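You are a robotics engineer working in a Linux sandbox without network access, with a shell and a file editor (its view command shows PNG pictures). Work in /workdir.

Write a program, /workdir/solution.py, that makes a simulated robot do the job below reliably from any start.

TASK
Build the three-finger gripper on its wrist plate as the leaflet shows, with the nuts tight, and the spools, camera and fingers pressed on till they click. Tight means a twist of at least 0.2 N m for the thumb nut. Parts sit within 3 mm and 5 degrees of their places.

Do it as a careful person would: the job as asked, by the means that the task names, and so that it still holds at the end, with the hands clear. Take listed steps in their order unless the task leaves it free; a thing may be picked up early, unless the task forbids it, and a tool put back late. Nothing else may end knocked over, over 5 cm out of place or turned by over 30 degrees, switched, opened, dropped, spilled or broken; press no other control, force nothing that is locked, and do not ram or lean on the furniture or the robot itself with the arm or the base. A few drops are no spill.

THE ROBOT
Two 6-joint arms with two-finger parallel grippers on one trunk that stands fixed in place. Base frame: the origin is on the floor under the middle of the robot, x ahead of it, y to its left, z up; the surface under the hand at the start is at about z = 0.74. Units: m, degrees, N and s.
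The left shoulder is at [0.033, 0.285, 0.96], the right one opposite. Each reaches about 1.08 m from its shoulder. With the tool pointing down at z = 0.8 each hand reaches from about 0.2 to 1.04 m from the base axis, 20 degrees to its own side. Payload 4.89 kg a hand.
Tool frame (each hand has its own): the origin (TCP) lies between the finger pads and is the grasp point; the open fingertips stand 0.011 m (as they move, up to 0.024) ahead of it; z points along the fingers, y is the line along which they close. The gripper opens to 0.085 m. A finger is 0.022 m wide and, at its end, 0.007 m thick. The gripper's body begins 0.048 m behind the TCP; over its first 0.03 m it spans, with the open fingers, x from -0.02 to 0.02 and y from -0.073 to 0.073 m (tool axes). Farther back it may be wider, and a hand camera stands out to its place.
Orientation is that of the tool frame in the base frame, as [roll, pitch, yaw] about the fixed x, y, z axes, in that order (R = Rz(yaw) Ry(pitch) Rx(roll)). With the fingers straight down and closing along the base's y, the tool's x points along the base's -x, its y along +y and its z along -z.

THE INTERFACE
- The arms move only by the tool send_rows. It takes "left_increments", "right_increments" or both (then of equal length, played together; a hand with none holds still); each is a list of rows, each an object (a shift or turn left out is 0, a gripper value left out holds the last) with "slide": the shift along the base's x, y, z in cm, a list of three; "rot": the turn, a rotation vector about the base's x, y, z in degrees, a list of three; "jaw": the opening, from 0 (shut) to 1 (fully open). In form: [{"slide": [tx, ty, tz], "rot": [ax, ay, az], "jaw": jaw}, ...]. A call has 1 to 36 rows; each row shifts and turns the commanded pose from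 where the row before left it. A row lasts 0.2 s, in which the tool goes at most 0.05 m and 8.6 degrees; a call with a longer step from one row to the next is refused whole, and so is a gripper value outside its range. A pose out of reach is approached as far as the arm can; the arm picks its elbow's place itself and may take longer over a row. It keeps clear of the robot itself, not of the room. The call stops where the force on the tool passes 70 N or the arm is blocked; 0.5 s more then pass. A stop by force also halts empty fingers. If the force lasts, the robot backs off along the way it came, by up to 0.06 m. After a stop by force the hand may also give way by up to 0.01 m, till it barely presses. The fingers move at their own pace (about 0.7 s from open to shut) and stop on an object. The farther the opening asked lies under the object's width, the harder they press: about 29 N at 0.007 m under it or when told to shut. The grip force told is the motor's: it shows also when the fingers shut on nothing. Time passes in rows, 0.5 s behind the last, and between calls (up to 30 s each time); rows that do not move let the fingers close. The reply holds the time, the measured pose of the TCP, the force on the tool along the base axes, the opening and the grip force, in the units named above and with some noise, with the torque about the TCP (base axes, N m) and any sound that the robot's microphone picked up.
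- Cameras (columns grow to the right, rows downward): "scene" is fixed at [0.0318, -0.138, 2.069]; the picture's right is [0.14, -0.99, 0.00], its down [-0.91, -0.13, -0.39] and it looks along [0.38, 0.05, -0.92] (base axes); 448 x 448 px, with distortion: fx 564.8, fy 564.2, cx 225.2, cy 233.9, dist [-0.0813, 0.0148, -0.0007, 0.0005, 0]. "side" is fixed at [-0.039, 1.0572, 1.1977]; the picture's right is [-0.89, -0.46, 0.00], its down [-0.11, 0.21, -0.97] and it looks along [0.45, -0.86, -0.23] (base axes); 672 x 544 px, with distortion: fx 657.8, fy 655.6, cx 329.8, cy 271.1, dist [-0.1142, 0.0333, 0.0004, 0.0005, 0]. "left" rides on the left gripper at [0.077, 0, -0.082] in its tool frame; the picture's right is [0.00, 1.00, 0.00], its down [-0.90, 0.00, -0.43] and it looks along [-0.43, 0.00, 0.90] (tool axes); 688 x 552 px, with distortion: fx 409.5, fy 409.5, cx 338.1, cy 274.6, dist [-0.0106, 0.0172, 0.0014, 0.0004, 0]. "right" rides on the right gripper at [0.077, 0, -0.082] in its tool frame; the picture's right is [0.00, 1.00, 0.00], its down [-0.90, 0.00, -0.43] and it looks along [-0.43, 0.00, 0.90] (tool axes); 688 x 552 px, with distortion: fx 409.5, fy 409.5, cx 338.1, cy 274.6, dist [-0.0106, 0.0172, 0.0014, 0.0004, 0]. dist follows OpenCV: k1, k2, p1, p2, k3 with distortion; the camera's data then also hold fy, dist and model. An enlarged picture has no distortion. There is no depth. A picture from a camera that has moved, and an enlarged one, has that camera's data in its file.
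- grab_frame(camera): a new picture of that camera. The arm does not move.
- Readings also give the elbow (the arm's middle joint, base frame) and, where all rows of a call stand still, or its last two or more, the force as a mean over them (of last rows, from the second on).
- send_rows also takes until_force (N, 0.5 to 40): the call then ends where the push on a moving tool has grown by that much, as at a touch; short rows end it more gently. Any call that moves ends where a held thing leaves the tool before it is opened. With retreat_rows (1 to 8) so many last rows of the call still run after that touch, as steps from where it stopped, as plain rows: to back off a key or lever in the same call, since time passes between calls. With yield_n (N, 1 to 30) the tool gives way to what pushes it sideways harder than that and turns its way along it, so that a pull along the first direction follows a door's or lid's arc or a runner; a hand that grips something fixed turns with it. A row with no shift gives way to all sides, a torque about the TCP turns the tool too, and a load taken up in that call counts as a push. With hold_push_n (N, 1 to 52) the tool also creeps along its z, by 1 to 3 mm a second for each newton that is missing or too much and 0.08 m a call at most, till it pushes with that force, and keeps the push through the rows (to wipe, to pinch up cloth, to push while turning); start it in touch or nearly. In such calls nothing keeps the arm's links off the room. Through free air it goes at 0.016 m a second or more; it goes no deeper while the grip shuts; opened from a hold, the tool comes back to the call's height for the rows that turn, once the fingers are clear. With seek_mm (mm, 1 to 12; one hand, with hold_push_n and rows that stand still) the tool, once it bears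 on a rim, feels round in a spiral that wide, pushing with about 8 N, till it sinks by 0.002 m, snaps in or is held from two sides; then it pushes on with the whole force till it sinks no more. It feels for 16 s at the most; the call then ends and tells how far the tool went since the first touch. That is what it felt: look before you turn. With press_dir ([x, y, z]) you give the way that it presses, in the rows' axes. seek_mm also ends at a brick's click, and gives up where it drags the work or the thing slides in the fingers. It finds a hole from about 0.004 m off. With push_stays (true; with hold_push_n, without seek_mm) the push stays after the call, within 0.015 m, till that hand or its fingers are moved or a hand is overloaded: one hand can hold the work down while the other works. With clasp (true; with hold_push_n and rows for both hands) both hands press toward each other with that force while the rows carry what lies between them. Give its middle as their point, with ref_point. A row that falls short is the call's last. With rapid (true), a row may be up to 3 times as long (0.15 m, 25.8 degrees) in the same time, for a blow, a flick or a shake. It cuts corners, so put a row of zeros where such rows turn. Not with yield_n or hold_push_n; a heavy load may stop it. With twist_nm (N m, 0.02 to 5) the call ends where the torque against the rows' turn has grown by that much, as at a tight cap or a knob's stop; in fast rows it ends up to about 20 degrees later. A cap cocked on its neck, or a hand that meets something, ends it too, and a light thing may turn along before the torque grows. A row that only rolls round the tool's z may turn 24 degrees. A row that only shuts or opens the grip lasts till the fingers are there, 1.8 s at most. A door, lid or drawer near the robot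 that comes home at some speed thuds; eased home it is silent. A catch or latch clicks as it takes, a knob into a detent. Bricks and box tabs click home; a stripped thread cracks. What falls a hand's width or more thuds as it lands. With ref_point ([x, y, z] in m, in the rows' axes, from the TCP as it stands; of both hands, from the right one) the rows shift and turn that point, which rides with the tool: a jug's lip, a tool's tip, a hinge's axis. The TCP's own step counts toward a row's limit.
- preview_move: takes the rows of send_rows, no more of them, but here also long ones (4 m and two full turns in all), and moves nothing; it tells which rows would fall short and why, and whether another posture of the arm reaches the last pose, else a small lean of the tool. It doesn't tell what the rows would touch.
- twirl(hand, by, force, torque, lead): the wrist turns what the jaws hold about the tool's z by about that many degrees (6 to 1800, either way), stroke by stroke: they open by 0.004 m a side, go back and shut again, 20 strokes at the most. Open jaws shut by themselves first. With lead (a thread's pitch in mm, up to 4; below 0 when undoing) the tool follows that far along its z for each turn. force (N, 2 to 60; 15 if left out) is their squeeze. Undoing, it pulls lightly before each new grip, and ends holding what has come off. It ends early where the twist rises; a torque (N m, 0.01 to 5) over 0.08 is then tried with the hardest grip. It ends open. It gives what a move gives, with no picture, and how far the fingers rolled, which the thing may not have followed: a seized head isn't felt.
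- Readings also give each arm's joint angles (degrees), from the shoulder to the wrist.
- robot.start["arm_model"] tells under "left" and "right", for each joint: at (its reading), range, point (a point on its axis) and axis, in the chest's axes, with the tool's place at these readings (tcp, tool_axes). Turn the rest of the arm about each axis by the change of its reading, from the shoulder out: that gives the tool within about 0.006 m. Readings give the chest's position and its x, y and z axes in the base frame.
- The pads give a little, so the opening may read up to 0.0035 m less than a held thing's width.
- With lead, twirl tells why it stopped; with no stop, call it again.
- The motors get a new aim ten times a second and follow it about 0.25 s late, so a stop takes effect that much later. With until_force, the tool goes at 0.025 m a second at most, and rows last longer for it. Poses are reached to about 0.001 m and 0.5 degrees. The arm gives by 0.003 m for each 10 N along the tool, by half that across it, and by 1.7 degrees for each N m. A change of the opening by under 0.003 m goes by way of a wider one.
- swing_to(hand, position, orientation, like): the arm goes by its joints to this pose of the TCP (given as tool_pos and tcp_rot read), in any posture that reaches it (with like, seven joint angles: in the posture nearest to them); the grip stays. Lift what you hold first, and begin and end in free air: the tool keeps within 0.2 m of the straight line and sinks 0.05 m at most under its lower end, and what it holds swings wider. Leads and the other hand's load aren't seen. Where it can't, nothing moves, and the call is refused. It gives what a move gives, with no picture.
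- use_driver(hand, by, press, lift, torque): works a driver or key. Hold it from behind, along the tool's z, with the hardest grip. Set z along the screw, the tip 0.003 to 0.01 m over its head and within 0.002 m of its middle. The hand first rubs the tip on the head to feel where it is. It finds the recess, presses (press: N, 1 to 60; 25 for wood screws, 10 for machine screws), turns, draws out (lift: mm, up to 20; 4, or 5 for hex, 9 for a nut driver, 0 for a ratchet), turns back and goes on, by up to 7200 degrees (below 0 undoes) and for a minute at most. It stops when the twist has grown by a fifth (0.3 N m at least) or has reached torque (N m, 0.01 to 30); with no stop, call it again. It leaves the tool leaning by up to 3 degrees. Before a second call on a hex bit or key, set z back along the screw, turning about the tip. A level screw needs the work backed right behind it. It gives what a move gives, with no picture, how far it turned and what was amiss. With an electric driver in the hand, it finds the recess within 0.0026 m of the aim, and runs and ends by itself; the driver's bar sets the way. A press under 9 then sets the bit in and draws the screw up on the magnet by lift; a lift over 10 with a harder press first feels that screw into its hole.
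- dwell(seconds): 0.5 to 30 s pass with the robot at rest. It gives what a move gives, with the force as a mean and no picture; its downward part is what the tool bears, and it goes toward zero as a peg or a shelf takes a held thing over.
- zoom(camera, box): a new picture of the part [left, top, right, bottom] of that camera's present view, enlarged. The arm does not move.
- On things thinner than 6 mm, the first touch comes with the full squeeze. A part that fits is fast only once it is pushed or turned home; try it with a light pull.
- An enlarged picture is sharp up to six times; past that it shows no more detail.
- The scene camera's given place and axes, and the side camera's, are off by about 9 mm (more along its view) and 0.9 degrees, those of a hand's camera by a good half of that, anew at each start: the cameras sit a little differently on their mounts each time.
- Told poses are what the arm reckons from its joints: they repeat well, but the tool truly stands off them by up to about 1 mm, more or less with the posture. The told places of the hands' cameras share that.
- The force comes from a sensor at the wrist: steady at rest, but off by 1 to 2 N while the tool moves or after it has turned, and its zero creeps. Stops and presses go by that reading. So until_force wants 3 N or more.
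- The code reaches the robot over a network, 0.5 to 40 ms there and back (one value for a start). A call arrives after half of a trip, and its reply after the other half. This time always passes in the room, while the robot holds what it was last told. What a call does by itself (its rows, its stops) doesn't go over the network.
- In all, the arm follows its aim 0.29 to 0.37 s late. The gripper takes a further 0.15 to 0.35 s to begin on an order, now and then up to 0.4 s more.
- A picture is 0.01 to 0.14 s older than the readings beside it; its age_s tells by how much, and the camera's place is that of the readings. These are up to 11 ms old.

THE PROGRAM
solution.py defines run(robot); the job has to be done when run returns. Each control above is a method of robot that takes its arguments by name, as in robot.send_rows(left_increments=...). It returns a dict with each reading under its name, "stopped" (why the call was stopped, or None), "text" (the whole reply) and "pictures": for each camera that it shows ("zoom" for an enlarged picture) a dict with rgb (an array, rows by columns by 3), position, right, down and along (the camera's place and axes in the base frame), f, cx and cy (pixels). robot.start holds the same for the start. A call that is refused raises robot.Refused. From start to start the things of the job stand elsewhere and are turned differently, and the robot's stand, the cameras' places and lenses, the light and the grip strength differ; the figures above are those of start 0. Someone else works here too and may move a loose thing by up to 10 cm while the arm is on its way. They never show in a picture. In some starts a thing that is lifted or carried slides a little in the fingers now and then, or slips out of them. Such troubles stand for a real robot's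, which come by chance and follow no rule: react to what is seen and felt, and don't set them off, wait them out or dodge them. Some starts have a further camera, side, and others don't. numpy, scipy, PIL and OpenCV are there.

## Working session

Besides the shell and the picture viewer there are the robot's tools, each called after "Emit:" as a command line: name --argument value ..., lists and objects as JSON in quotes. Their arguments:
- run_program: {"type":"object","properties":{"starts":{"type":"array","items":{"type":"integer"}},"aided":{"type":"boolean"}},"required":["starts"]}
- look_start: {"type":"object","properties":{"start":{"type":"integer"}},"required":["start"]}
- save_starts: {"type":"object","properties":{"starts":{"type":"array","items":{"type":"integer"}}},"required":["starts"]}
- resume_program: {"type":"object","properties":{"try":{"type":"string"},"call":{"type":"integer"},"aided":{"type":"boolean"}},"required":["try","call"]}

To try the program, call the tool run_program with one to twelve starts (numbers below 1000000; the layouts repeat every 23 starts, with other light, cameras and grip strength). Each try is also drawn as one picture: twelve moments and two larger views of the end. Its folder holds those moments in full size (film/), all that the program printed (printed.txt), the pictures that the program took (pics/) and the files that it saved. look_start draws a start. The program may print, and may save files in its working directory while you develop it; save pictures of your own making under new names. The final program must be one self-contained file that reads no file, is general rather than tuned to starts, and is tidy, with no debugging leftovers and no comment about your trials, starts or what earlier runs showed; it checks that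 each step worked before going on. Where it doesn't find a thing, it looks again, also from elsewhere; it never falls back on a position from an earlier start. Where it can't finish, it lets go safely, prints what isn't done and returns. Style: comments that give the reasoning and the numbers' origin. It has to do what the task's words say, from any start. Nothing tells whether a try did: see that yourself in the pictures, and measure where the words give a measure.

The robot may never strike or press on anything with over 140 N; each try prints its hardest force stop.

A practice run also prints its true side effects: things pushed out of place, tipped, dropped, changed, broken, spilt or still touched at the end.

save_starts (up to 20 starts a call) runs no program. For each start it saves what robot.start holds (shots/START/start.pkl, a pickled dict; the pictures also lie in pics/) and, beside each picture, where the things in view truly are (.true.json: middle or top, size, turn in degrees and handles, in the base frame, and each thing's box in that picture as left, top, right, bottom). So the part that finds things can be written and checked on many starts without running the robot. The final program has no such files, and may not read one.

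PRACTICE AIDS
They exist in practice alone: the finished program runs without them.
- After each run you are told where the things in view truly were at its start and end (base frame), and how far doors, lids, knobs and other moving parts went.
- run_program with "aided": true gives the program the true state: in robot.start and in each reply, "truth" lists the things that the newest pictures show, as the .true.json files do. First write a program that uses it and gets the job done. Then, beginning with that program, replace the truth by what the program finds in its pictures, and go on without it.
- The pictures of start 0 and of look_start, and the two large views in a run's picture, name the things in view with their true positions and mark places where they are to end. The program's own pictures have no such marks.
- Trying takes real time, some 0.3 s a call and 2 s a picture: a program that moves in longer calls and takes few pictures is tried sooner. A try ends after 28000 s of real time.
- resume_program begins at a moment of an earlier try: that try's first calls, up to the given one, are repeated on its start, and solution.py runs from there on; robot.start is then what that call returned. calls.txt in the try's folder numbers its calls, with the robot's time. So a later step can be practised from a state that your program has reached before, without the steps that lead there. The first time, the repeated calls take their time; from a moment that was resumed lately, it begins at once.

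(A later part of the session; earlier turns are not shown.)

```bash
cd /workdir && ls && cat build.sh && wc -l src/*.py && cat src/a_head.py src/b_geom.py
```

```text
b1.py
b2.py
b3.py
b4.py
b5.py
build.sh
core.py
dev.py
exp1.py
exp_base.py
mont.py
pfit.py
pics
runs
shots
solution.py
src
start0
t1.py
tmp
truth.py
vis.py
#!/bin/bash
# build.sh [extra files]: core.py = the program; solution.py = the program plus extra files
cd /workdir; cat src/*.py > core.py; cat core.py "$@" > solution.py
   16 src/a_head.py
  160 src/b_geom.py
  100 src/c_parts.py
  166 src/d_match.py
  138 src/e_find.py
  157 src/f_arm.py
  737 total
"""Builds the three-finger gripper on its wrist plate, in the order of the leaflet.

The right hand assembles; the left one hands over what the right cannot reach. Every part is
found by its colour, located by fitting its edges to close pictures, measured again between the
fingers, fitted under force control and finally checked by height, sound and sight.

Lengths are in mm, angles in degrees and poses are 4 x 4 matrices in the base frame.
"""
import itertools

import cv2
import numpy as np
from scipy import ndimage
from scipy.spatial import ConvexHull
from scipy.spatial.transform import Rotation


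# ------------------------------------------------------------------------------------------------
# Poses and solids
# ------------------------------------------------------------------------------------------------

UP = np.array([0.0, 0.0, 1.0])


def shift(x=0.0, y=0.0, z=0.0):
    pose = np.eye(4)
    pose[:3, 3] = x, y, z
    return pose


def turn(x=0.0, y=0.0, z=0.0):
    """The turn by this rotation vector."""
    pose = np.eye(4)
    pose[:3, :3] = cv2.Rodrigues(np.radians([x, y, z]))[0]
    return pose


def inverse(pose):
    back = np.eye(4)
    back[:3, :3] = pose[:3, :3].T
    back[:3, 3] = -pose[:3, 3] @ pose[:3, :3]
    return back


def carry(pose, points):
    return np.asarray(points, float) @ pose[:3, :3].T + pose[:3, 3]


def nudged(pose, step, about=(0, 0, 0)):
    """The pose shifted by step[:3] and turned by step[3:] about a point of its own."""
    pivot = carry(pose, about)
    return shift(*(pivot + step[:3])) @ turn(*step[3:6]) @ shift(*-pivot) @ pose


def turn_between(a, b):
    return Rotation.from_matrix(b[:3, :3] @ a[:3, :3].T).as_rotvec(degrees=True)


def heading(pose):
    return np.degrees(np.arctan2(-pose[0, 1], pose[1, 1]))


def lean(pose):
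    """How far the pose's z is from pointing up."""
    return np.degrees(np.arccos(np.clip(pose[2, 2], -1, 1)))


def wrap(angle):
    return (angle + 180) % 360 - 180


def length(vectors):
    return np.linalg.norm(vectors, axis=-1)


def circle(radius, at=(0, 0), corners=32):
    angles = np.arange(corners) * 2 * np.pi / corners
    return radius * np.c_[np.cos(angles), np.sin(angles)] + at


def oblong(width, depth, at=(0, 0)):
    return np.array([[-1, -1], [1, -1], [1, 1], [-1, 1]]) * [width / 2, depth / 2] + at


def rounded(outline, radius):
    """A convex outline, given anticlockwise, with its corners rounded."""
    outline, points = np.asarray(outline, float), []
    for before, corner, after in zip(np.roll(outline, 1, 0), outline, np.roll(outline, -1, 0)):
        first = np.arctan2(before[0] - corner[0], corner[1] - before[1])
        sweep = (np.arctan2(corner[0] - after[0], after[1] - corner[1]) - first) % (2 * np.pi)
        angles = first + sweep * np.linspace(0, 1, 5)
        spokes = radius * np.c_[np.cos(angles), np.sin(angles)]
        points.append(corner - spokes[2] / np.cos(sweep / 2) + spokes)
    return np.vstack(points)


def layers(outline, *heights):
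    return np.vstack([np.c_[outline, np.full(len(outline), z)] for z in heights])


def lathe(*profile, at=(0, 0)):
    """The points of a round solid, from pairs of radius and height."""
    return np.vstack([layers(circle(radius, at), z) for radius, z in profile])


def block(xs, ys, zs):
    return np.array(list(itertools.product(xs, ys, zs)), float)


class Shape:
    """A rigid thing: convex solids as (points, tone), and closed lines on its level faces as
    (points, +1 on a face that looks up or -1 on one that looks down)."""

    def __init__(self, solids, marks=(), spacing=1.5):
        self.solids, self.marks = solids, marks
        self.corners = np.vstack([points for points, _ in solids])
        self.middle = (self.corners.min(0) + self.corners.max(0)) / 2
        self.radius = length(self.corners - self.middle).max()
        self.height = self.corners[:, 2].max()
        self.planes, edges = [], []
        for points, _ in solids:
            hull = ConvexHull(points)
            self.planes.append(np.unique(hull.equations.round(5), axis=0))
            normals = hull.equations[:, :3]
            for face, side in np.ndindex(hull.neighbors.shape):
                other = hull.neighbors[face, side]
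                if face < other and normals[face] @ normals[other] < 0.9999:
                    ends = points[np.delete(hull.simplices[face], side)]
                    edges.append((*ends, normals[face], normals[other]))
        for points, facing in marks:
            edges += [(a, b, facing * UP, facing * UP)
                      for a, b in zip(points, np.roll(points, 1, 0))]
        samples = []
        for a, b, left, right in edges:
            count = max(1, round(length(b - a) / spacing))
            samples += [(a + (b - a) * (k + 0.5) / count, (b - a) / length(b - a), left, right)
                        for k in range(count)]
        self.points, self.tangents, self.left, self.right = np.array(samples).transpose(1, 0, 2)
        # Faces that meet at over 60 degrees are lit differently enough to show their edge.
        self.crease = (self.left * self.right).sum(1) < 0.5
        self.crease |= (self.left == self.right).all(1)

    def hides(self, eye, points, grown):
        """Which sight lines from the eye to the points pass through the solids."""
        hidden = np.zeros(len(points), bool)
        for planes in self.planes:
            start = planes[:, :3] @ eye + planes[:, 3] - grown
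            rate = (points - eye) @ planes[:, :3].T + 1e-9
            crossing = -start / rate
            enters = np.where(rate < 0, crossing, 0).max(1)
            leaves = np.where(rate > 0, crossing, 1).min(1)
            hidden |= enters < np.minimum(leaves, 1)
        return hidden

    def edges_from(self, eye):
        """The numbers of the edge points that show from there: outlines, creases and marks."""
        left = ((eye - self.points) * self.left).sum(1) > 0
        right = ((eye - self.points) * self.right).sum(1) > 0
        shown = np.flatnonzero((left != right) | (left & self.crease))
        return shown[~self.hides(eye, self.points[shown], -0.1)]

    def distance(self, points):
        """How far the points are outside (a little too low off the corners)."""
        return np.min([(points @ planes[:, :3].T + planes[:, 3]).max(-1)
                       for planes in self.planes], axis=0)


def gap(some, others, enough=30.0):
    """The least room between two lists of (shape, pose); below 0 where they overlap."""
    for (a, at), (b, bt) in itertools.product(some, others):
        a_in_b = inverse(bt) @ at
        if b.distance(carry(a_in_b, a.middle)) - a.radius < enough:
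            enough = min(enough, b.distance(carry(a_in_b, a.points)).min(),
                         a.distance(carry(inverse(a_in_b), b.points[::2])).min())
    return enough
```

```bash
cd /workdir && cat src/c_parts.py src/d_match.py
```

```text
# ------------------------------------------------------------------------------------------------
# The kit. All sizes were measured on the parts, in enlarged pictures from several sides.
# ------------------------------------------------------------------------------------------------

# Both plates have this outline; y runs from the straight edge to the single stud.
OUTLINE = rounded([(-70, -45), (70, -45), (70, 30), (30, 68), (-30, 68), (-70, 30)], 12)
STUDS = [(0, 53), (-56, -28), (56, -28)]
POCKETS = [(0, 0), (-31, 0), (31, 0)]
BOSS = (0, 4)
SOCKETS = [(0, -31), (-36, 28), (36, 28)]           # the wide one, for the thumb, comes first
SHAFT = (0, 9)
SERVO_OUTLINE = np.array([(-10, -20), (10, -20), (10, 15), (5, 20), (-5, 20), (-10, 15)])
RACK_SLOTS = [(60, 0), (0, 0), (-58, 0)]
RACK_FLOOR = 4.0

# Heights on the wrist plate, from the table.
PLATE_TOP = 28.3
STUD_TOP = 90.0


def bore(radius, top):
    return [(layers(circle(radius), top), 1), (layers(circle(radius), 0), -1)]


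# Bare metal ("steel") is pale where it faces the ceiling and mirrors its surroundings elsewhere.
WRIST = Shape([(layers(OUTLINE, 13, PLATE_TOP), "dark")]
              + [(lathe((4, PLATE_TOP), (4, STUD_TOP - 3), (3, STUD_TOP), at=at), None)
                 for at in STUDS])
CLAMPED_WRIST = Shape(WRIST.solids
                      + [(layers(oblong(24, 24, (x, 0)), 0, 3), "pale") for x in (-86, 86)]
                      + [(layers(oblong(150, 52), 0, 13), None)])
RACK = Shape([(layers(rounded(oblong(166, 40), 5), 0, 14), "pale"),
              (layers(oblong(214, 24), 0, 5), None)])
# The leaflet is an A3 board that leans back on a prop.
LEAFLET = Shape([(np.vstack([block((-210, 210), [y], [z])
                             for y, z in ((0, 0), (140, 262), (190, 0))]), "pale")], spacing=6)

SERVO = Shape([(layers(SERVO_OUTLINE, 0, 26), "blue"),
               (np.vstack([layers(SERVO_OUTLINE, 26, 35),
                           layers(SERVO_OUTLINE * [0.92, 0.96], 36)]), "dark"),
               (lathe((3, 36), (3, 44.2), (2.2, 45), at=SHAFT), "gold")])
SPOOL = Shape([(lathe((12, 0), (12, 3.5)), "steel"), (lathe((11.4, 3.5), (11.4, 8.5)), None),
               (lathe((12, 8.5), (12, 12)), "steel")], bore(3.2, 12))
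PILLAR = Shape([(lathe((8, 0), (8, 42)), "steel")], bore(4.5, 42))
PALM = Shape([(layers(OUTLINE, 0, 6), "dark"), (lathe((12, 6), (12, 25.7), at=BOSS), "dark")]
             + [(layers(rounded(oblong(width, 22, at), 3), 6, 15.8), "rim")
                for at, width in zip(SOCKETS, (34, 28, 28))],
             [(layers(circle(4.75, at), z), way) for at in STUDS for z, way in ((6, 1), (0, -1))])
NUT = Shape([(lathe((8.8, 0), (8.8, 10)), "gold"), (lathe((12.75, 10), (12.75, 22)), "gold")],
            bore(4.4, 22))
CAMERA = Shape([(lathe((15.5, 0), (15.5, 13), (15, 14.2), (13.8, 14.8)), "teal")],
               [(layers(circle(7), 15.4), 1), (layers(circle(12), 0), -1)])
TIP = Shape([(lathe((9.5, 0), (9.5, 21.7), (8.9, 23.1), (7.5, 23.7)), "dark")],
            [(layers(circle(5.5), 0), -1)])


def finger_shape(width):
    """A finger as it stands, with its knee toward +y."""
    foot = np.array([(3 - width / 2, -6), (width / 2 - 3, -6), (width / 2, 6), (-width / 2, 6)])
    root, knee, end = (layers(oblong(width - 0.3, depth, (0, y)), z)
                       for depth, y, z in ((13.6, 0, 10.5), (15.6, 6.5, 46.2), (13.8, 0, 77.8)))
    return Shape([(layers(foot, 0, 10.5), "red"), (np.vstack([root, knee]), "red"),
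                  (np.vstack([knee, end]), "red"), (lathe((5, 77.8), (5, 90.3), (4, 91.3)), "red")])


FINGER, THUMB = finger_shape(18), finger_shape(24)
FULL_RACK = Shape(RACK.solids + [(layers(oblong(18, 14, at), 14, 82), "red") for at in RACK_SLOTS])


def tip_ahead(opening):
    """How far the robot's fingertips stand ahead of the TCP: each rides on a 57.5 mm link."""
    return np.sqrt(57.5 ** 2 - (opening / 2 - 5.7) ** 2) - 32.9


def jaw_shapes():
    """One of the robot's fingers, from the middle of its pad's front edge; y points outward."""
    face = np.vstack([rounded(oblong(22, 60, (0, -30)), 4.5)[10:], [(-11, -37.4), (11, -37.4)]])
    rubber, pad = (np.vstack([np.insert(face, 1, y, axis=1) for y in ys])
                   for ys in ((0, 1.3), (1.3, 6.6)))
    back = np.vstack([block((-7.5, 7.5), (6.6, 12), [-6]),
                      block((-7.5, 7.5), (6.6, 13.8), (-13, -38))])
    knuckle = np.vstack([block((-13.5, 13.5), (1.5, 15), [-38]),
                         block((-13.5, 13.5), (1.5, 30), [-45]),
                         block((-19.5, 19.5), (1.5, 42), [-70])])
    solids = [(points, None) for points in (rubber, pad, back, knuckle)]
    return Shape(solids[:2]), Shape(solids, spacing=3)


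PAD, JAW = jaw_shapes()
# The rest of the hand in the tool frame: its linkage, its body, the camera and the flange.
HAND = Shape([(block((-20, 20), (-73, 73), (-90, -45)), None),
              (block((-56, 38), (-45, 45), (-145, -78)), None),
              (block((38, 104), (-20, 20), (-135, -74)), None),
              (block((-42, 42), (-42, 42), (-200, -145)), None)], spacing=8)


def jaw_poses(tool, opening):
    return [tool @ turn(z=side) @ shift(0, opening / 2, tip_ahead(opening)) for side in (0, 180)]


# ------------------------------------------------------------------------------------------------
# Pictures, and fitting shapes to their edges
# ------------------------------------------------------------------------------------------------

def sample(image, pixels):
    """The image between its pixels; pixels is (rows, columns, 2)."""
    pixels = np.asarray(pixels, np.float32)
    return cv2.remap(image, pixels[..., 0], pixels[..., 1], cv2.INTER_LINEAR,
                     borderMode=cv2.BORDER_REPLICATE)


class Picture:
    """An enlarged (so undistorted) picture. Its camera stands off the told pose by `mount`."""

    def __init__(self, data, mount):
        self.rgb = np.asarray(data["rgb"], np.float32)
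        self.size = np.array(self.rgb.shape[1::-1])
        self.focal = data["f"]
        self.centre = np.array([data["cx"], data["cy"]]) - 0.5
        self.told = shift(*1000 * np.array(data["position"]))
        axes = np.array([data["right"], data["down"], data["along"]]).T
        self.told[:3, :3] = Rotation.from_matrix(axes).as_matrix()
        self.pose = self.told @ mount
        self.smooth = cv2.GaussianBlur(self.rgb, (0, 0), 1.1)
        self.slopes = [cv2.Sobel(self.smooth, cv2.CV_32F, *way) / 8 for way in ((1, 0), (0, 1))]
        # Most of a picture is plain, so its median slope is the grain.
        self.grain = max(0.3, np.median(length(self.slopes[0][::4, ::4])))
        self.jaws = []

    def pixels(self, seen):
        """Where points, given in the camera's frame, show."""
        return seen[..., :2] / np.maximum(seen[..., 2:], 1) * self.focal + self.centre

    def project(self, points):
        return self.pixels(carry(inverse(self.pose), points))

    def locate(self, pixels, z):
        """The points at height z that show at these pixels."""
        flat = (np.asarray(pixels, float) - self.centre) / self.focal
        rays = np.insert(flat, 2, 1, axis=-1) @ self.pose[:3, :3].T
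        return self.pose[:3, 3] + rays * (z - self.pose[2, 3]) / np.minimum(rays[..., 2:], -0.01)

    def contains(self, pixels, border=4):
        return ((pixels > border) & (pixels < self.size - 1 - border)).all(-1)

    def shows(self, points, cover, grown=0.8):
        """Which points are in the frame and behind neither the jaws nor the covering things."""
        shown = self.contains(self.project(points))
        for shape, pose in self.jaws + list(cover):
            back = inverse(pose)
            eye, local = carry(back, self.pose[:3, 3]), carry(back, points)
            miss = length(np.cross(shape.middle - eye, local - eye)) / length(local - eye)
            near = shown & (miss < shape.radius + grown)
            if near.any():
                shown[near] = ~shape.hides(eye, local[near], grown)
        return shown

    def contrast(self, pixels, normals):
        """The colour's slope across an edge, at (edge points, trial places, 2)."""
        return length(sum(sample(slope, pixels) * normals[:, k, None, None]
                          for k, slope in enumerate(self.slopes)))

    def trust(self, contrast):
        """From 0 for grain to 1 for a clear edge; the strongest edges count no more than that."""
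        return contrast ** 2 / (contrast ** 2 + (3.5 * self.grain) ** 2)


class Outline:
    """The edges of one shape in one picture, and where the picture has edges near them."""

    def __init__(self, picture, shape, pose, cover=()):
        self.picture = picture
        shown = shape.edges_from(carry(inverse(pose), picture.pose[:3, 3]))
        free = picture.shows(carry(pose, shape.points[shown]), cover)
        self.share = free.mean()
        self.points, self.tangents = shape.points[shown[free]], shape.tangents[shown[free]]
        seen = carry(inverse(picture.pose) @ pose, self.points)
        self.at = picture.pixels(seen)
        along = picture.project(carry(pose, self.points + 0.1 * self.tangents)) - self.at
        self.normals = along[:, ::-1] * [1, -1] / (length(along)[:, None] + 1e-9)
        self.scale = picture.focal / max(carry(inverse(picture.pose) @ pose, shape.middle)[2], 1)
        self.found, self.weights = self.at, np.zeros(len(self.at))

    def slide(self, reach):
        """Shifts the whole outline to where it lies on the most edges."""
        steps = np.arange(-reach * self.scale, reach * self.scale, max(1.5, reach * self.scale / 25))
        trials = np.array(list(itertools.product(steps, steps)))
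        some = slice(None, None, 1 + len(self.at) // 150)
        contrast = self.picture.contrast(self.at[some, None] + trials, self.normals[some])
        score = np.log1p(contrast / (3.5 * self.picture.grain)).mean(0)
        score *= 1 - 0.1 * (length(trials) / (reach * self.scale)) ** 2
        self.found, self.weights = self.at + trials[score.argmax()], np.ones(len(self.at))

    def snap(self, reach):
        """Finds, across the outline at each point, the best edge within reach."""
        span = max(2.5, reach * self.scale)
        steps = np.arange(-np.ceil(span) - 1, np.ceil(span) + 2)
        trials = self.at[:, None] + steps[:, None] * self.normals[:, None]
        contrast = self.picture.contrast(trials, self.normals)
        before, here, after = contrast[:, :-2], contrast[:, 1:-1], contrast[:, 2:]
        peaks = here * ((here >= before) & (here > after))
        best = (np.sqrt(peaks) * np.exp(-0.5 * (steps[1:-1] / span) ** 2)).argmax(1)
        pick = np.arange(len(best)), best
        bend = np.minimum(before[pick] - 2 * here[pick] + after[pick], -1e-6)
        offset = steps[1:-1][best] + np.clip((before[pick] - after[pick]) / (2 * bend), -1, 1)
        self.found = self.at + offset[:, None] * self.normals
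        self.weights = self.picture.trust(peaks[pick])

    def misses(self, pose):
        """How far, in mm, the shape at this pose is from the edges found."""
        now = self.picture.project(carry(pose, self.points))
        return ((now - self.found) * self.normals).sum(1) / self.scale

    def support(self):
        """The share of the outline that lies on an edge of the picture."""
        if len(self.at) < 8:
            return 0.0
        self.snap(0.6)
        off = length(self.found - self.at) / max(1.2, 0.45 * self.scale)
        return float(np.mean(self.weights / (1 + off ** 4)))


def adjust(sights, spread, search, reaches=(1.5, 0.8, 0.5)):
    """Finds the numbers that put shapes on their pictures' edges.

    sights(numbers) lists (picture, shape, pose, cover); `spread` is how far from 0 each number
    is expected to be, and `search` how far off the shapes may show at first.
    """
    spread = np.asarray(spread, float)
    free = np.flatnonzero(spread)
    numbers = np.zeros(len(spread))
    for stage, reach in enumerate((search,) + tuple(reaches)):
        if not reach:
            continue
        outlines = [Outline(*sight) for sight in sights(numbers)]
        for outline in outlines:
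            if len(outline.at):
                outline.snap(reach) if stage else outline.slide(reach)

        def misses(trial):
            return np.concatenate([outline.misses(sight[2])
                                   for outline, sight in zip(outlines, sights(trial))])

        # Neighbouring points err alike, so an outline counts as at most 60 readings of 0.15 mm.
        trust = np.concatenate([o.weights * 60 / max(60, len(o.at)) for o in outlines]) / 0.15 ** 2
        miss = misses(numbers)
        slopes = np.array([(misses(numbers + 0.01 * spread * (np.arange(len(spread)) == k)) - miss)
                           / 0.01 for k in free]).T
        step = np.zeros(len(free))
        for _ in range(5):
            weighted = slopes.T * trust / (1 + ((miss + slopes @ step) / (0.4 * reach)) ** 2)
            step = np.linalg.solve(weighted @ slopes + np.eye(len(free)),
                                   -weighted @ miss - numbers[free] / spread[free])
        numbers[free] += step * spread[free]
    return numbers


def fit(pictures, shape, pose, spread, search, cover=(), about=None, **options):
    """The pose near the given one that suits the pictures best, and its support in them."""
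    about = shape.middle if about is None else about
    step = adjust(lambda s: [(p, shape, nudged(pose, s, about), cover) for p in pictures],
                  spread, search, **options)
    pose = nudged(pose, step, about)
    return pose, np.mean([Outline(p, shape, pose, cover).support() for p in pictures])
```

```bash
cd /workdir && cat src/e_find.py src/f_arm.py
```

```text
# ------------------------------------------------------------------------------------------------
# Finding things by their colours
# ------------------------------------------------------------------------------------------------

def ramp(values, none, full):
    return np.clip((values - none) / (full - none), 0, 1).astype(np.float32)


def table_colour(picture):
    """The commonest warm colour: the bare wood. Colours are judged against it, which takes out
    the light and the camera's cast."""
    rgb = picture.smooth[::3, ::3].reshape(-1, 3) + 4
    red, blue = np.log(rgb[:, 0] / rgb[:, 1]), np.log(rgb[:, 2] / rgb[:, 1])
    warm = (rgb[:, 1] > 50) & (red - blue > 0.2) & (red - blue < 0.8) & (abs(red - 0.1) < 0.2)
    if warm.mean() < 0.03:
        return None
    counts, edges = np.histogram(blue[warm], 45, (-0.7, 0.2))
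    mode = edges[ndimage.gaussian_filter1d(counts * 1.0, 1).argmax()] + 0.01
    return np.median(rgb[warm & (abs(blue - mode) < 0.05)], axis=0)


def tone_maps(picture, wood):
    """For each tone, how well each pixel has it, from 0 to 1."""
    relative = (picture.smooth + 4) / wood
    red, blue = (np.log(relative[..., k] / relative[..., 1]) for k in (0, 2))
    light = relative.mean(2)
    bare = ramp(abs(red), 0.12, 0.07) * ramp(blue, 0.13, 0.08) * ramp(blue, -0.22, -0.14)
    # The lamps light the table unevenly, so brightness is set against the wood nearby.
    lit = (bare * (light > 0.6))[::8, ::8] + 1e-4
    nearby = ndimage.gaussian_filter(lit * (light[::8, ::8] - 1) * (lit > 0.01), 8)
    light = light / cv2.resize(1 + nearby / ndimage.gaussian_filter(lit, 8), tuple(picture.size))
    plain = ramp(abs(red + 0.08), 0.3, 0.2)
    return {"bare": bare * ramp(light, 0.42, 0.52),
            "dark": ramp(light - 0.4 * blue.clip(0, 0.3), 0.52, 0.4) * plain * ramp(blue, -0.4, -0.25),
            "pale": ramp(light, 0.5, 0.62) * ramp(blue, 0.07, 0.15) * ramp(blue, 0.7, 0.55) * plain,
            "gold": ramp(blue, -0.2, -0.4) * ramp(red, -0.04, 0.03) * ramp(red, 0.6, 0.45),
            "red": ramp(red, 0.35, 0.55) * ramp(blue, -0.2, -0.05),
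            "teal": ramp(red, -0.35, -0.55) * ramp(blue, 0.6, 0.45) * ramp(blue, 0, 0.1),
            "blue": ramp(blue, 0.35, 0.55)}


def fill(canvas, pixels, value):
    hull = cv2.convexHull(np.round(np.clip(pixels, -5000, 5000) * 16).astype(np.int32))
    cv2.fillConvexPoly(canvas, hull, value, shift=4)


def paint(picture, shape, pose):
    """How the shape would look: the corner of its patch in the picture, and masks for its tones,
    for its holes and for a halo round it."""
    scale = picture.focal / length(carry(pose, shape.middle) - picture.pose[:3, 3])
    gap, halo = 1 + round(scale), 4 + round(3 * scale)
    extent = picture.project(carry(pose, shape.corners)).clip(-300, picture.size + 300)
    corner = np.floor(extent.min(0)).astype(int) - halo
    canvas = np.zeros((np.ceil(extent.max(0)).astype(int) + halo + 1 - corner)[::-1], np.uint8)
    tones = ["", None, "hole", "dark", "pale", "gold", "red", "teal", "blue"]
    placed = [(carry(pose, points), tone) for points, tone in shape.solids]
    top = max(points[:, 2].max() for points, _ in placed)
    for points, tone in sorted(placed, key=lambda solid: solid[0][:, 2].max()):
        fill(canvas, picture.project(points) - corner, tones.index(tone if tone in tones else None))
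        if tone in ("steel", "rim"):
            upper = points[points[:, 2] > (top if tone == "steel" else points[:, 2].max()) - 2]
            if len(upper):
                fill(canvas, picture.project(upper) - corner, tones.index("pale"))
            if tone == "rim":
                fill(canvas, picture.project(0.7 * upper + 0.3 * upper.mean(0)) - corner, 1)
    for points, facing in shape.marks:
        if facing * pose[2, 2] > 0.7:
            fill(canvas, picture.project(carry(pose, points)) - corner, tones.index("hole"))
    away = cv2.distanceTransform((canvas == 0).astype(np.uint8), cv2.DIST_L2, 3)
    masks = {tone: canvas == k for k, tone in enumerate(tones) if tone}
    masks["halo"] = (away > gap) & (away <= halo)
    # A sliver is lost in the lens's blur.
    return corner, {tone: mask.astype(np.float32) for tone, mask in masks.items()
                    if ndimage.binary_erosion(mask, iterations=2 if tone == "blue" else 1).any()}


class Tones:
    """A picture's tones, less what things already known account for."""

    def __init__(self, picture, wood):
        self.picture = picture
        self.maps = tone_maps(picture, wood)
        self.open = np.ones(picture.rgb.shape[:2], np.float32)
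        for shape, pose in picture.jaws:
            self.explain(shape, pose)

    def explain(self, shape, pose):
        covered = np.zeros(self.open.shape, np.uint8)
        for points, _ in shape.solids:
            seen = carry(inverse(self.picture.pose) @ pose, points)
            if seen[:, 2].min() > 5:
                fill(covered, self.picture.pixels(seen), 1)
        self.open[cv2.dilate(covered, np.ones((5, 5))) > 0] = 0

    def spots(self, tone, z, smallest, largest):
        """Patches of a tone with an area between these, in mm2: each one's middle and radius."""
        count, _, boxes, middles = cv2.connectedComponentsWithStats(
            (self.maps[tone] * self.open > 0.5).astype(np.uint8))
        for box, middle in zip(boxes[1:], middles[1:]):
            point = self.picture.locate(middle, z)
            scale = self.picture.focal / length(point - self.picture.pose[:3, 3])
            if smallest < box[4] / scale ** 2 < largest:
                yield point, box[2:4].max() / 2 / scale

    def compare(self, shape, pose, tone, reach=0.0):
        """How well the shape's colours suit the picture, from 0 to 1, at the best place within
        reach, and its pose there. `tone` is its main one, which holes and halo must lack."""
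        corner, masks = paint(self.picture, shape, pose)
        if tone not in masks:
            return 0.0, pose
        middle = carry(pose, shape.middle)
        span = round(reach * self.picture.focal / length(middle - self.picture.pose[:3, 3]))
        size = np.array(masks[tone].shape[::-1]) + 2 * span
        window = np.float32([[1, 0, span - corner[0]], [0, 1, span - corner[1]]])
        opening = cv2.warpAffine(self.open, window, tuple(size))
        total, weights = 0.0, 0.0
        for name, mask in masks.items():
            has = cv2.warpAffine(self.maps.get(name, self.maps[tone]), window, tuple(size))
            agrees, shown = (cv2.matchTemplate(image * opening, mask / mask.sum(), cv2.TM_CCORR)
                             for image in (has if name in self.maps else 1 - has, 1))
            # What is hidden tells nothing, but the main tone has to be seen.
            doubt = 0.5 * (1 - shown) if name == tone else 0.02
            share = (agrees + (0.2 if name == tone else 0.6) * doubt) / (shown + doubt)
            weight = 2 if name == tone else 0.5 if name == "hole" else 1
            total, weights = total + weight * np.log(share.clip(0.02, 1)), weights + weight
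        row, column = np.unravel_index(total.argmax(), total.shape)
        pixel = self.picture.project(middle) + [column - span, row - span]
        moved = self.picture.locate(pixel, middle[2]) - middle
        return float(np.exp(total.max() / weights)), shift(*moved) @ pose

    def best(self, shape, tone, spot, reach, rests, step):
        """The best of the resting poses at a spot, over all headings."""
        trials = [shift(*spot[:2]) @ turn(z=angle) @ shift(*-carry(rest, shape.middle)[:2]) @ rest
                  for rest in rests for angle in np.arange(0, 360, step)]
        return sorted((self.compare(shape, pose, tone, reach) for pose in trials),
                      key=lambda found: -found[0])


# ------------------------------------------------------------------------------------------------
# The arms
# ------------------------------------------------------------------------------------------------

DOWN = turn(y=180)          # fingers down, the hand's camera looking ahead
HAND_CAMERA = shift(77, 0, -81.3) @ turn(y=-25.48) @ turn(z=90)
FULL_OPENING = 85.0


class Setback(Exception):
    """A step did not work; it may be tried again."""


class Dropped(Setback):
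    """The part is no longer between the fingers."""


def pointing_down(point, yaw):
    return shift(*point) @ turn(z=yaw) @ DOWN


def raised(pose, z):
    return shift(z=z - pose[2, 3]) @ pose


def line(start, goal, step=45.0):
    """Poses for rows along a straight line; a row may go 50 mm and turn 8.6 degrees."""
    move = np.r_[goal[:3, 3] - start[:3, 3], turn_between(start, goal)]
    count = int(max(length(move[:3]) / step, length(move[3:]) / 8)) + 1
    return [nudged(start, move * (k + 1) / count) for k in range(count)]


class Arm:
    """One arm with its gripper and camera. `aim` is the commanded pose, which rows add to."""

    def __init__(self, robot, name):
        self.robot, self.name, self.reply = robot, name, robot.start
        self.side = 1 if name == "left" else -1
        self.base = 1000 * np.add(robot.start["chest position"],
                                  robot.start["arm_model"][name]["point"][0])
        self.lens = robot.start["pictures"][name]
        self.aim, self.asked = self.pose, self.opening
        self.mount = np.eye(4)
        self.wood = None
        # Out of the other arm's way and of the scene camera's view of the work.
        self.rest = pointing_down(self.base + [360, 180 * self.side, 160], 0)

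    @property
    def pose(self):
        pose = shift(*1000 * np.array(self.reply[self.name + "_tool_pos"]))
        angles = self.reply[self.name + "_tcp_rot"]
        pose[:3, :3] = Rotation.from_euler("xyz", angles, degrees=True).as_matrix()
        return pose

    @property
    def opening(self):
        return 1000 * self.reply[self.name + "_grip_width"]

    @property
    def force(self):
        return np.array(self.reply[self.name + "_wrist_force"])

    def bearing(self, point):
        """Where the arm heads when its wrist is at this point: the wrist is 127 mm to one side."""
        x, y = np.asarray(point)[:2] - self.base[:2]
        return np.degrees(np.arctan2(y, x) + self.side * np.arcsin(127 / max(np.hypot(x, y), 127)))

    def posture(self, pose):
        """How far the pose is inside the arm's range (in mm or degrees, whichever is nearer its
        end), and points along the wrist and forearm. The lengths are those of the arm model."""
        wrist = carry(pose, (0, 0, -242))
        out, across = turn(z=self.bearing(wrist))[:3, :2].T
        axis = np.cross(pose[:3, 2], across)
        bend = np.degrees(np.arcsin(min(length(axis), 1)))
        axis = axis / max(length(axis), 1e-6)
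        fore = wrist - 100 * axis + 127 * self.side * across
        ahead, above = (fore - self.base) @ out, fore[2] - self.base[2]
        span = np.hypot(ahead, above)
        roll = np.degrees(np.arccos(np.clip(-pose[:3, 0] @ axis, -1, 1)))
        slack = min(808 - span, span - 135, ahead - 60, bend - 25, 170 - roll)
        rise = np.arctan2(above, ahead) + np.arccos(
            np.clip((span ** 2 + 425 ** 2 - 392 ** 2) / (2 * 425 * span), -1, 1))
        elbow = self.base + 425 * (np.cos(rise) * out + np.sin(rise) * UP)
        return slack, np.vstack([wrist, wrist - 100 * axis, np.linspace(fore, elbow, 5)])

    def room(self, pose, opening, things, enough=30.0):
        """The least room between the arm at this pose and the things. The bulky parts, which are
        known only roughly, get a margin: the arm's joints are 60 mm in radius."""
        jaws = gap([(JAW, jaw) for jaw in jaw_poses(pose, opening)], things, enough)
        hand = gap([(HAND, pose)], things, enough + 5) - 5
        bones = self.posture(pose)[1]
        return min([jaws, hand] + [shape.distance(carry(inverse(at), bones)).min() - 72
                                   for shape, at in things])

    def sweep(self, start, goal):
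        """Poses for rows that go round the arm's base and keep the wrist within its turn."""
        def numbers(pose):
            x, y, z = pose[:3, 3] - self.base
            tilt = Rotation.align_vectors([pose[:3, 2]], [-UP])[0].as_rotvec(degrees=True)
            bearing = self.bearing(carry(pose, (0, 0, -242)))
            yaw = bearing + wrap(heading(turn(*-tilt) @ pose) - bearing)
            return np.array([np.degrees(np.arctan2(y, x)), np.hypot(x, y), z, yaw, *tilt])

        def pose_of(angle, radius, z, yaw, *tilt):
            point = self.base + carry(turn(z=angle), (radius, 0, z))
            return shift(*point) @ turn(*tilt) @ turn(z=yaw) @ DOWN

        first, last = numbers(start), numbers(goal)
        change = abs(last - first)
        way = length([np.radians(change[0]) * max(first[1], last[1]), change[1], change[2]])
        count = int(max(way / 45, (change[3] + length(change[4:])) / 8.3)) + 1
        return [pose_of(*row) for row in np.linspace(first, last, count + 1)[1:]]

    def follow(self, path, opening=None, **options):
        """Plays the poses as rows. Returns whether the touch or twist asked for ended them."""
        for first in range(0, len(path), 36):
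            poses = [self.aim] + path[first:first + 36]
            rows = [{"slide": ((b[:3, 3] - a[:3, 3]) / 10).tolist(),
                     "rot": turn_between(a, b).round(6).tolist()} for a, b in zip(poses, poses[1:])]
            if opening is not None and opening != self.asked:
                rows[0]["jaw"], self.asked = min(opening / FULL_OPENING, 1.0), opening
            self.reply = self.robot.send_rows(**{self.name + "_increments": rows}, **options)
            self.aim = poses[-1]
            why = self.reply["stopped"]
            if why and "row's line" in why:
                way = poses[-1][:3, 3] - poses[0][:3, 3]
                short = (self.pose - self.aim)[:3, 3] @ way / max(way @ way, 1e-9)
                self.aim = shift(*short * way) @ self.aim
            elif why or "hold_push_n" in options:
                self.aim = self.pose
            if why and "left the tool" in why:
                raise Dropped("it slipped out of the fingers")
            if why and "asked" not in why:
                raise Setback(why)
            if why:
                return True
        return False

    def move(self, goal, step=45.0, **options):
        return self.follow(line(self.aim, goal, step), **options)

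    def open_to(self, opening):
        self.follow([self.aim], opening)

    def picture(self, point, width):
        """A picture about that wide round the point, enlarged as far as it stays sharp."""
        seen = carry(inverse(self.pose @ HAND_CAMERA @ self.mount), point)
        scale = self.lens["f"] / max(seen[2], 1)
        size = np.array(self.lens["rgb"].shape[1::-1])
        half = size / 2 * np.clip(width * scale / size[0], 1 / 6, 1)
        middle = np.clip(seen[:2] * scale + [self.lens["cx"], self.lens["cy"]], half, size - half)
        reply = self.robot.zoom(camera=self.name, box=np.r_[middle - half, middle + half].tolist())
        picture = Picture(reply["pictures"]["zoom"], self.mount)
        picture.jaws = [(JAW, jaw) for jaw in jaw_poses(self.pose, self.opening)]
        return picture
```

```bash
cd /workdir && cat dev.py mont.py truth.py vis.py t1.py exp1.py exp_base.py; ls runs shots start0
```

```text
import json,cv2,numpy as np
import core
from core import *
from mont import mont
np.set_printoptions(precision=2,suppress=True,linewidth=170)
def load(path,mount=np.eye(4)):
    d=json.load(open(path+'.json')); d['rgb']=cv2.imread(path+'.png')[:,:,::-1].copy(); return Picture(d,mount)
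def draw(p,items,k=1,crop=False,gamma=0.7):
    im=cv2.resize((255*(p.rgb/255)**gamma).astype(np.uint8)[:,:,::-1],None,fx=k,fy=k,interpolation=cv2.INTER_CUBIC); pts=[]
    for it in items:
        o=Outline(p,*it); pts.append(o.at)
        for u in (o.at+.5)*k-.5:
            x,y=int(round(u[0])),int(round(u[1])); im[y,x]=(0,255,0)
    if crop:
        a=np.vstack(pts)*k; lo=np.maximum(a.min(0)-25,0).astype(int); hi=(a.max(0)+25).astype(int); im=im[lo[1]:hi[1],lo[0]:hi[0]]
    return im
def desc(T): return '%s h%.2f l%.2f'%(T[:3,3],heading(T),lean(T))
import pickle
def startpic(i,c):
    d=dict(pickle.load(open(f'/workdir/shots/{i}/start.pkl','rb'))['pictures'][c])
    K=np.array([[d['f'],0,d['cx']-.5],[0,d['fy'],d['cy']-.5],[0,0,1]]); K2=K.copy(); K2[1,1]=d['f']
    d['rgb']=cv2.undistort(np.array(d['rgb'],np.uint8),K,np.array(d['dist'],float),None,K2); return Picture(d,np.eye(4))
import sys, cv2, numpy as np
def mont(ims, cols, out, scale=1.0):
    ims=[cv2.imread(i) if isinstance(i,str) else i for i in ims]
    if scale!=1: ims=[cv2.resize(i,None,fx=scale,fy=scale,interpolation=cv2.INTER_AREA if scale<1 else cv2.INTER_CUBIC) for i in ims]
    h=max(i.shape[0] for i in ims); w=max(i.shape[1] for i in ims)
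    rows=(len(ims)+cols-1)//cols
    M=np.zeros((rows*h,cols*w,3),np.uint8)
    for k,i in enumerate(ims):
        M[(k//cols)*h:(k//cols)*h+i.shape[0],(k%cols)*w:(k%cols)*w+i.shape[1]]=i
    cv2.imwrite(out,M)
if __name__=='__main__':
    mont(sys.argv[4:],int(sys.argv[2]),sys.argv[1],float(sys.argv[3]))
import json,glob,numpy as np
def truth(i):
    th={}
    for f in glob.glob(f'/workdir/shots/{i%23}/pics/*.true.json'):
        for t in json.load(open(f))['things']: th[(t['name'],tuple(t['centre']))]=t
    return list(th.values())
import json, cv2, numpy as np
from scipy.spatial.transform import Rotation as Rot
from scipy.optimize import least_squares
from scipy import ndimage as ndi
def load(path):
    d=json.load(open(path+'.json')); d['rgb']=cv2.imread(path+'.png')[:,:,::-1].copy(); return d
class Pic:
    def __init__(s,d,off=None):
        if isinstance(d,str): d=load(d)
        s.rgb=d['rgb']; s.p0=np.array(d['position'],float)*1000
        U,_,V=np.linalg.svd(np.array([d['right'],d['down'],d['along']],float).T); s.R0=U@V
        s.f=d['f']; s.c=np.array([d['cx'],d['cy']])-0.5; s.set(np.zeros(6) if off is None else off)
    def set(s,o):
        s.p=s.p0+s.R0@o[:3]; s.R=s.R0@Rot.from_rotvec(o[3:6],degrees=True).as_matrix(); return s
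    def proj(s,P):
        q=(np.asarray(P,float)-s.p)@s.R; return q[...,:2]/q[...,2:]*s.f+s.c
    def ray(s,uv):
        uv=np.asarray(uv,float); d=np.concatenate([(uv-s.c)/s.f,np.ones(uv.shape[:-1]+(1,))],-1)@s.R.T; return d
    def at(s,uv,z):
        d=s.ray(uv); return s.p+d*((z-s.p[2])/d[...,2:])
def tri(obs):
    A=np.zeros((3,3));b=np.zeros(3)
    for p,uv in obs:
        d=p.ray(uv); d/=np.linalg.norm(d); M=np.eye(3)-np.outer(d,d); A+=M; b+=M@p.p
    X=np.linalg.solve(A,b); return X.round(2),np.round([np.linalg.norm(p.proj(X)-uv) for p,uv in obs],1)
def rect(p,o,ex,ey,W,H,ppm=8,gamma=0.6,grid=10):
    u=(np.arange(int(W*ppm))/ppm-W/2); v=(H/2-np.arange(int(H*ppm))/ppm)
    P=np.array(o,float)+u[None,:,None]*np.array(ex)+v[:,None,None]*np.array(ey)
    uv=p.proj(P).astype(np.float32); im=cv2.remap(p.rgb,uv[...,0],uv[...,1],cv2.INTER_CUBIC)
    im=(255*(im/255.)**gamma).astype(np.uint8)[:,:,::-1].copy()
    if grid:
      for a in range(-200,200,grid):
        x=int(round((a+W/2)*ppm)); y=int(round((H/2-a)*ppm))
        if 0<=x<im.shape[1]: im[::4,x]=(0,255,0); cv2.putText(im,str(a),(x+1,10),0,.35,(0,255,255))
        if 0<=y<im.shape[0]: im[y,::4]=(0,255,0); cv2.putText(im,str(a),(0,y-1),0,.35,(0,255,255))
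    return im
from dev import *
import time
ims=[]
for i in range(20):
    p=startpic(i,'scene'); wood=table_colour(p); t=Tones(p,wood); t0=time.time()
    c=p.locate(p.size/2,760); items=[]; o=f'{i} {wood.round()} '
    for sh,tone,reach,step in ((CLAMPED_WRIST,'dark',350,10),(FULL_RACK,'red',350,10),(LEAFLET,'pale',200,10)):
        spot=c if sh is not LEAFLET else items[0][1][:3,3]+[320,0,0]
        s,T=t.best(sh,tone,spot,reach,[shift(z=740)],step)[0]
        s,T=t.best(sh,tone,carry(T,sh.middle),30,[shift(z=740)],step/2)[0]
        T,su=fit([p],sh,T,[10,10,0,0,0,5],0,reaches=(20,12,8,5,3) if sh is LEAFLET else (6,4,3))
        t.explain(sh,T); items.append((sh,T)); o+='| %.2f %.2f %s %.0f'%(s,su,(T[:2,3]-(items[0][1][:2,3] if len(items)>1 else 0)).round(),heading(T))
    print(o,round(time.time()-t0,1))
    if i in (3,7): ims+=[draw(p,items),(255*np.dstack([t.maps['pale'],t.maps['dark'],t.maps['red']+t.maps['gold']*.6])).astype(np.uint8)]
mont(ims,4,'tmp/a.png')
import pickle
def run(robot):
    arms={n:Arm(robot,n) for n in ('left','right')}; rec=[]
    def keep(tag,a,p):
        rec.append(dict(tag=tag,arm=a and a.name,tool=a and a.pose,opening=a and a.opening,data=dict(rgb=p.rgb.astype(np.uint8),f=p.focal,cx=p.centre[0]+.5,cy=p.centre[1]+.5,position=p.told[:3,3]/1000,right=p.told[:3,0],down=p.told[:3,1],along=p.told[:3,2])))
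    for a in arms.values(): a.follow(a.sweep(a.aim,a.rest))
    p=Picture(robot.zoom(camera='scene',box=[0,0,448,448])['pictures']['zoom'],np.eye(4)); keep('scene',None,p)
    t=Tones(p,table_colour(p)); s,W=t.best(CLAMPED_WRIST,'dark',p.locate(p.size/2,760),350,[shift(z=740)],10)[0]
    c=carry(W,(0,10,30))
    for a in (arms['left'],arms['right']):
        def over(pt,z,dyaw,opening=None,yaw=None):
            q=np.array([pt[0],pt[1],z]); q[0]=min(q[0],c[0]+170); q[0]=max(q[0],330)
            while True:
                T=pointing_down(q,a.bearing(q)+dyaw if yaw is None else yaw)
                if a.posture(T)[0]>8: break
                d=(a.base-q)[:2]; q[:2]+=10*d/length(d)
            a.follow(a.sweep(a.aim,T),opening)
        for dx,dy in ((-130,300),(130,300)) if a.name=='left' else ((-130,-330),(130,-330),(130,0),(-130,0)):
            pt=c+[dx,dy,-30]; over(pt,1040,0,yaw=0); keep('survey',a,a.picture(pt,480))
        for k,(dyaw,z) in enumerate(((-60,930),(0,990),(60,930))):
            over(c,z,dyaw); keep('cal',a,a.picture(c+[0,0,15],210))
        a.open_to(35); keep('pad',a,a.picture(carry(a.pose,(5,0,5)),80))
        a.follow(a.sweep(a.aim,a.rest))
    pickle.dump(rec,open('rec.pkl','wb'))
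import numpy as np, os, time, pickle
from scipy.spatial.transform import Rotation as Rot
def Rdown(yaw,tilt=0):
    return (Rot.from_euler('z',yaw,degrees=True)*Rot.from_euler('y',-tilt,degrees=True)).as_matrix()@np.diag([-1.,1,-1])
def tip(w): return 11+np.sqrt(57.5**2-(37-(85.4-w)/2)**2)-44
class A:
    last=None
    def __init__(s,robot,h): s.r=robot; s.h=h; A.last=robot.start; s.p,s.R=s.pose()
    def pose(s): return 1000*np.array(A.last[s.h+'_tool_pos']),Rot.from_euler('xyz',A.last[s.h+'_tcp_rot'],degrees=True).as_matrix()
    def show(s,tag):
        l=A.last; h=s.h
        known=('time_s','left_','right_','chest','left joints','right joints')
        print(tag,l['time_s'],s.p.round(1),s.pose()[0].round(1),l[h+'_tcp_rot'],'F',l[h+'_wrist_force'],'T',l[h+'_wrist_torque'],'w',l[h+'_grip_width'],l[h+'_grasp_force'],l['stopped'],[x for x in l['text'].split('\n') if not x.startswith(known)])
    def rows(s,rows,tag='rows',**k):
        A.last=s.r.send_rows(**{s.h+'_increments':rows},**k); s.show(tag); return A.last
    def move(s,p,R=None,jaw=None,step=45,**k):
        R=s.R if R is None else R; p=np.array(p,float)
        d=p-s.p; rv=Rot.from_matrix(R@s.R.T).as_rotvec(degrees=True)
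        n=int(max(1,np.ceil(np.linalg.norm(d)/step),np.ceil(np.linalg.norm(rv)/8)))
        rows=[dict(slide=list(d/n/10),rot=list(rv/n)) for _ in range(n)]
        if jaw is not None: rows[0]['jaw']=jaw/85
        s.p,s.R=p,R
        r=s.rows(rows,'move',**k)
        if r['stopped']: s.p=np.array([p[0],p[1],s.pose()[0][2]])
        return r
    def up(s,d,**k): return s.move(s.p+[0,0,d],**k)
    def jaw(s,w): return s.rows([dict(jaw=w/85)],'jaw')
    def view(s,target,dist,yaw,tilt):
        R=Rdown(yaw,tilt); c=np.array(target)-R@np.array([-.43,0,.903])*dist
        s.move(c-R@np.array([77,0,-82]),R)
    def shot(s,P,z):
        p,R=s.pose(); q=R.T@(np.array(P)-p)-[77,0,-81.5]; a=q@[-.43,0,.903]
        u=338+409.5*q[1]/a; v=274.6+409.5*(q@[-.903,0,-.43])/a
        u=np.clip(u,344/z,688-344/z); v=np.clip(v,276/z,552-276/z)
        return s.r.zoom(camera=s.h,box=[u-344/z,v-276/z,u+344/z,v+276/z])
runs:
002_start0
003_start0
004_start0
005_start0
006_start0
006_start11
006_start12
006_start2
006_start5
006_start9

shots:
0
1
10
11
12
13
14
15
16
17
18
19
2
3
4
5
6
7
8
9

start0:
pics
```

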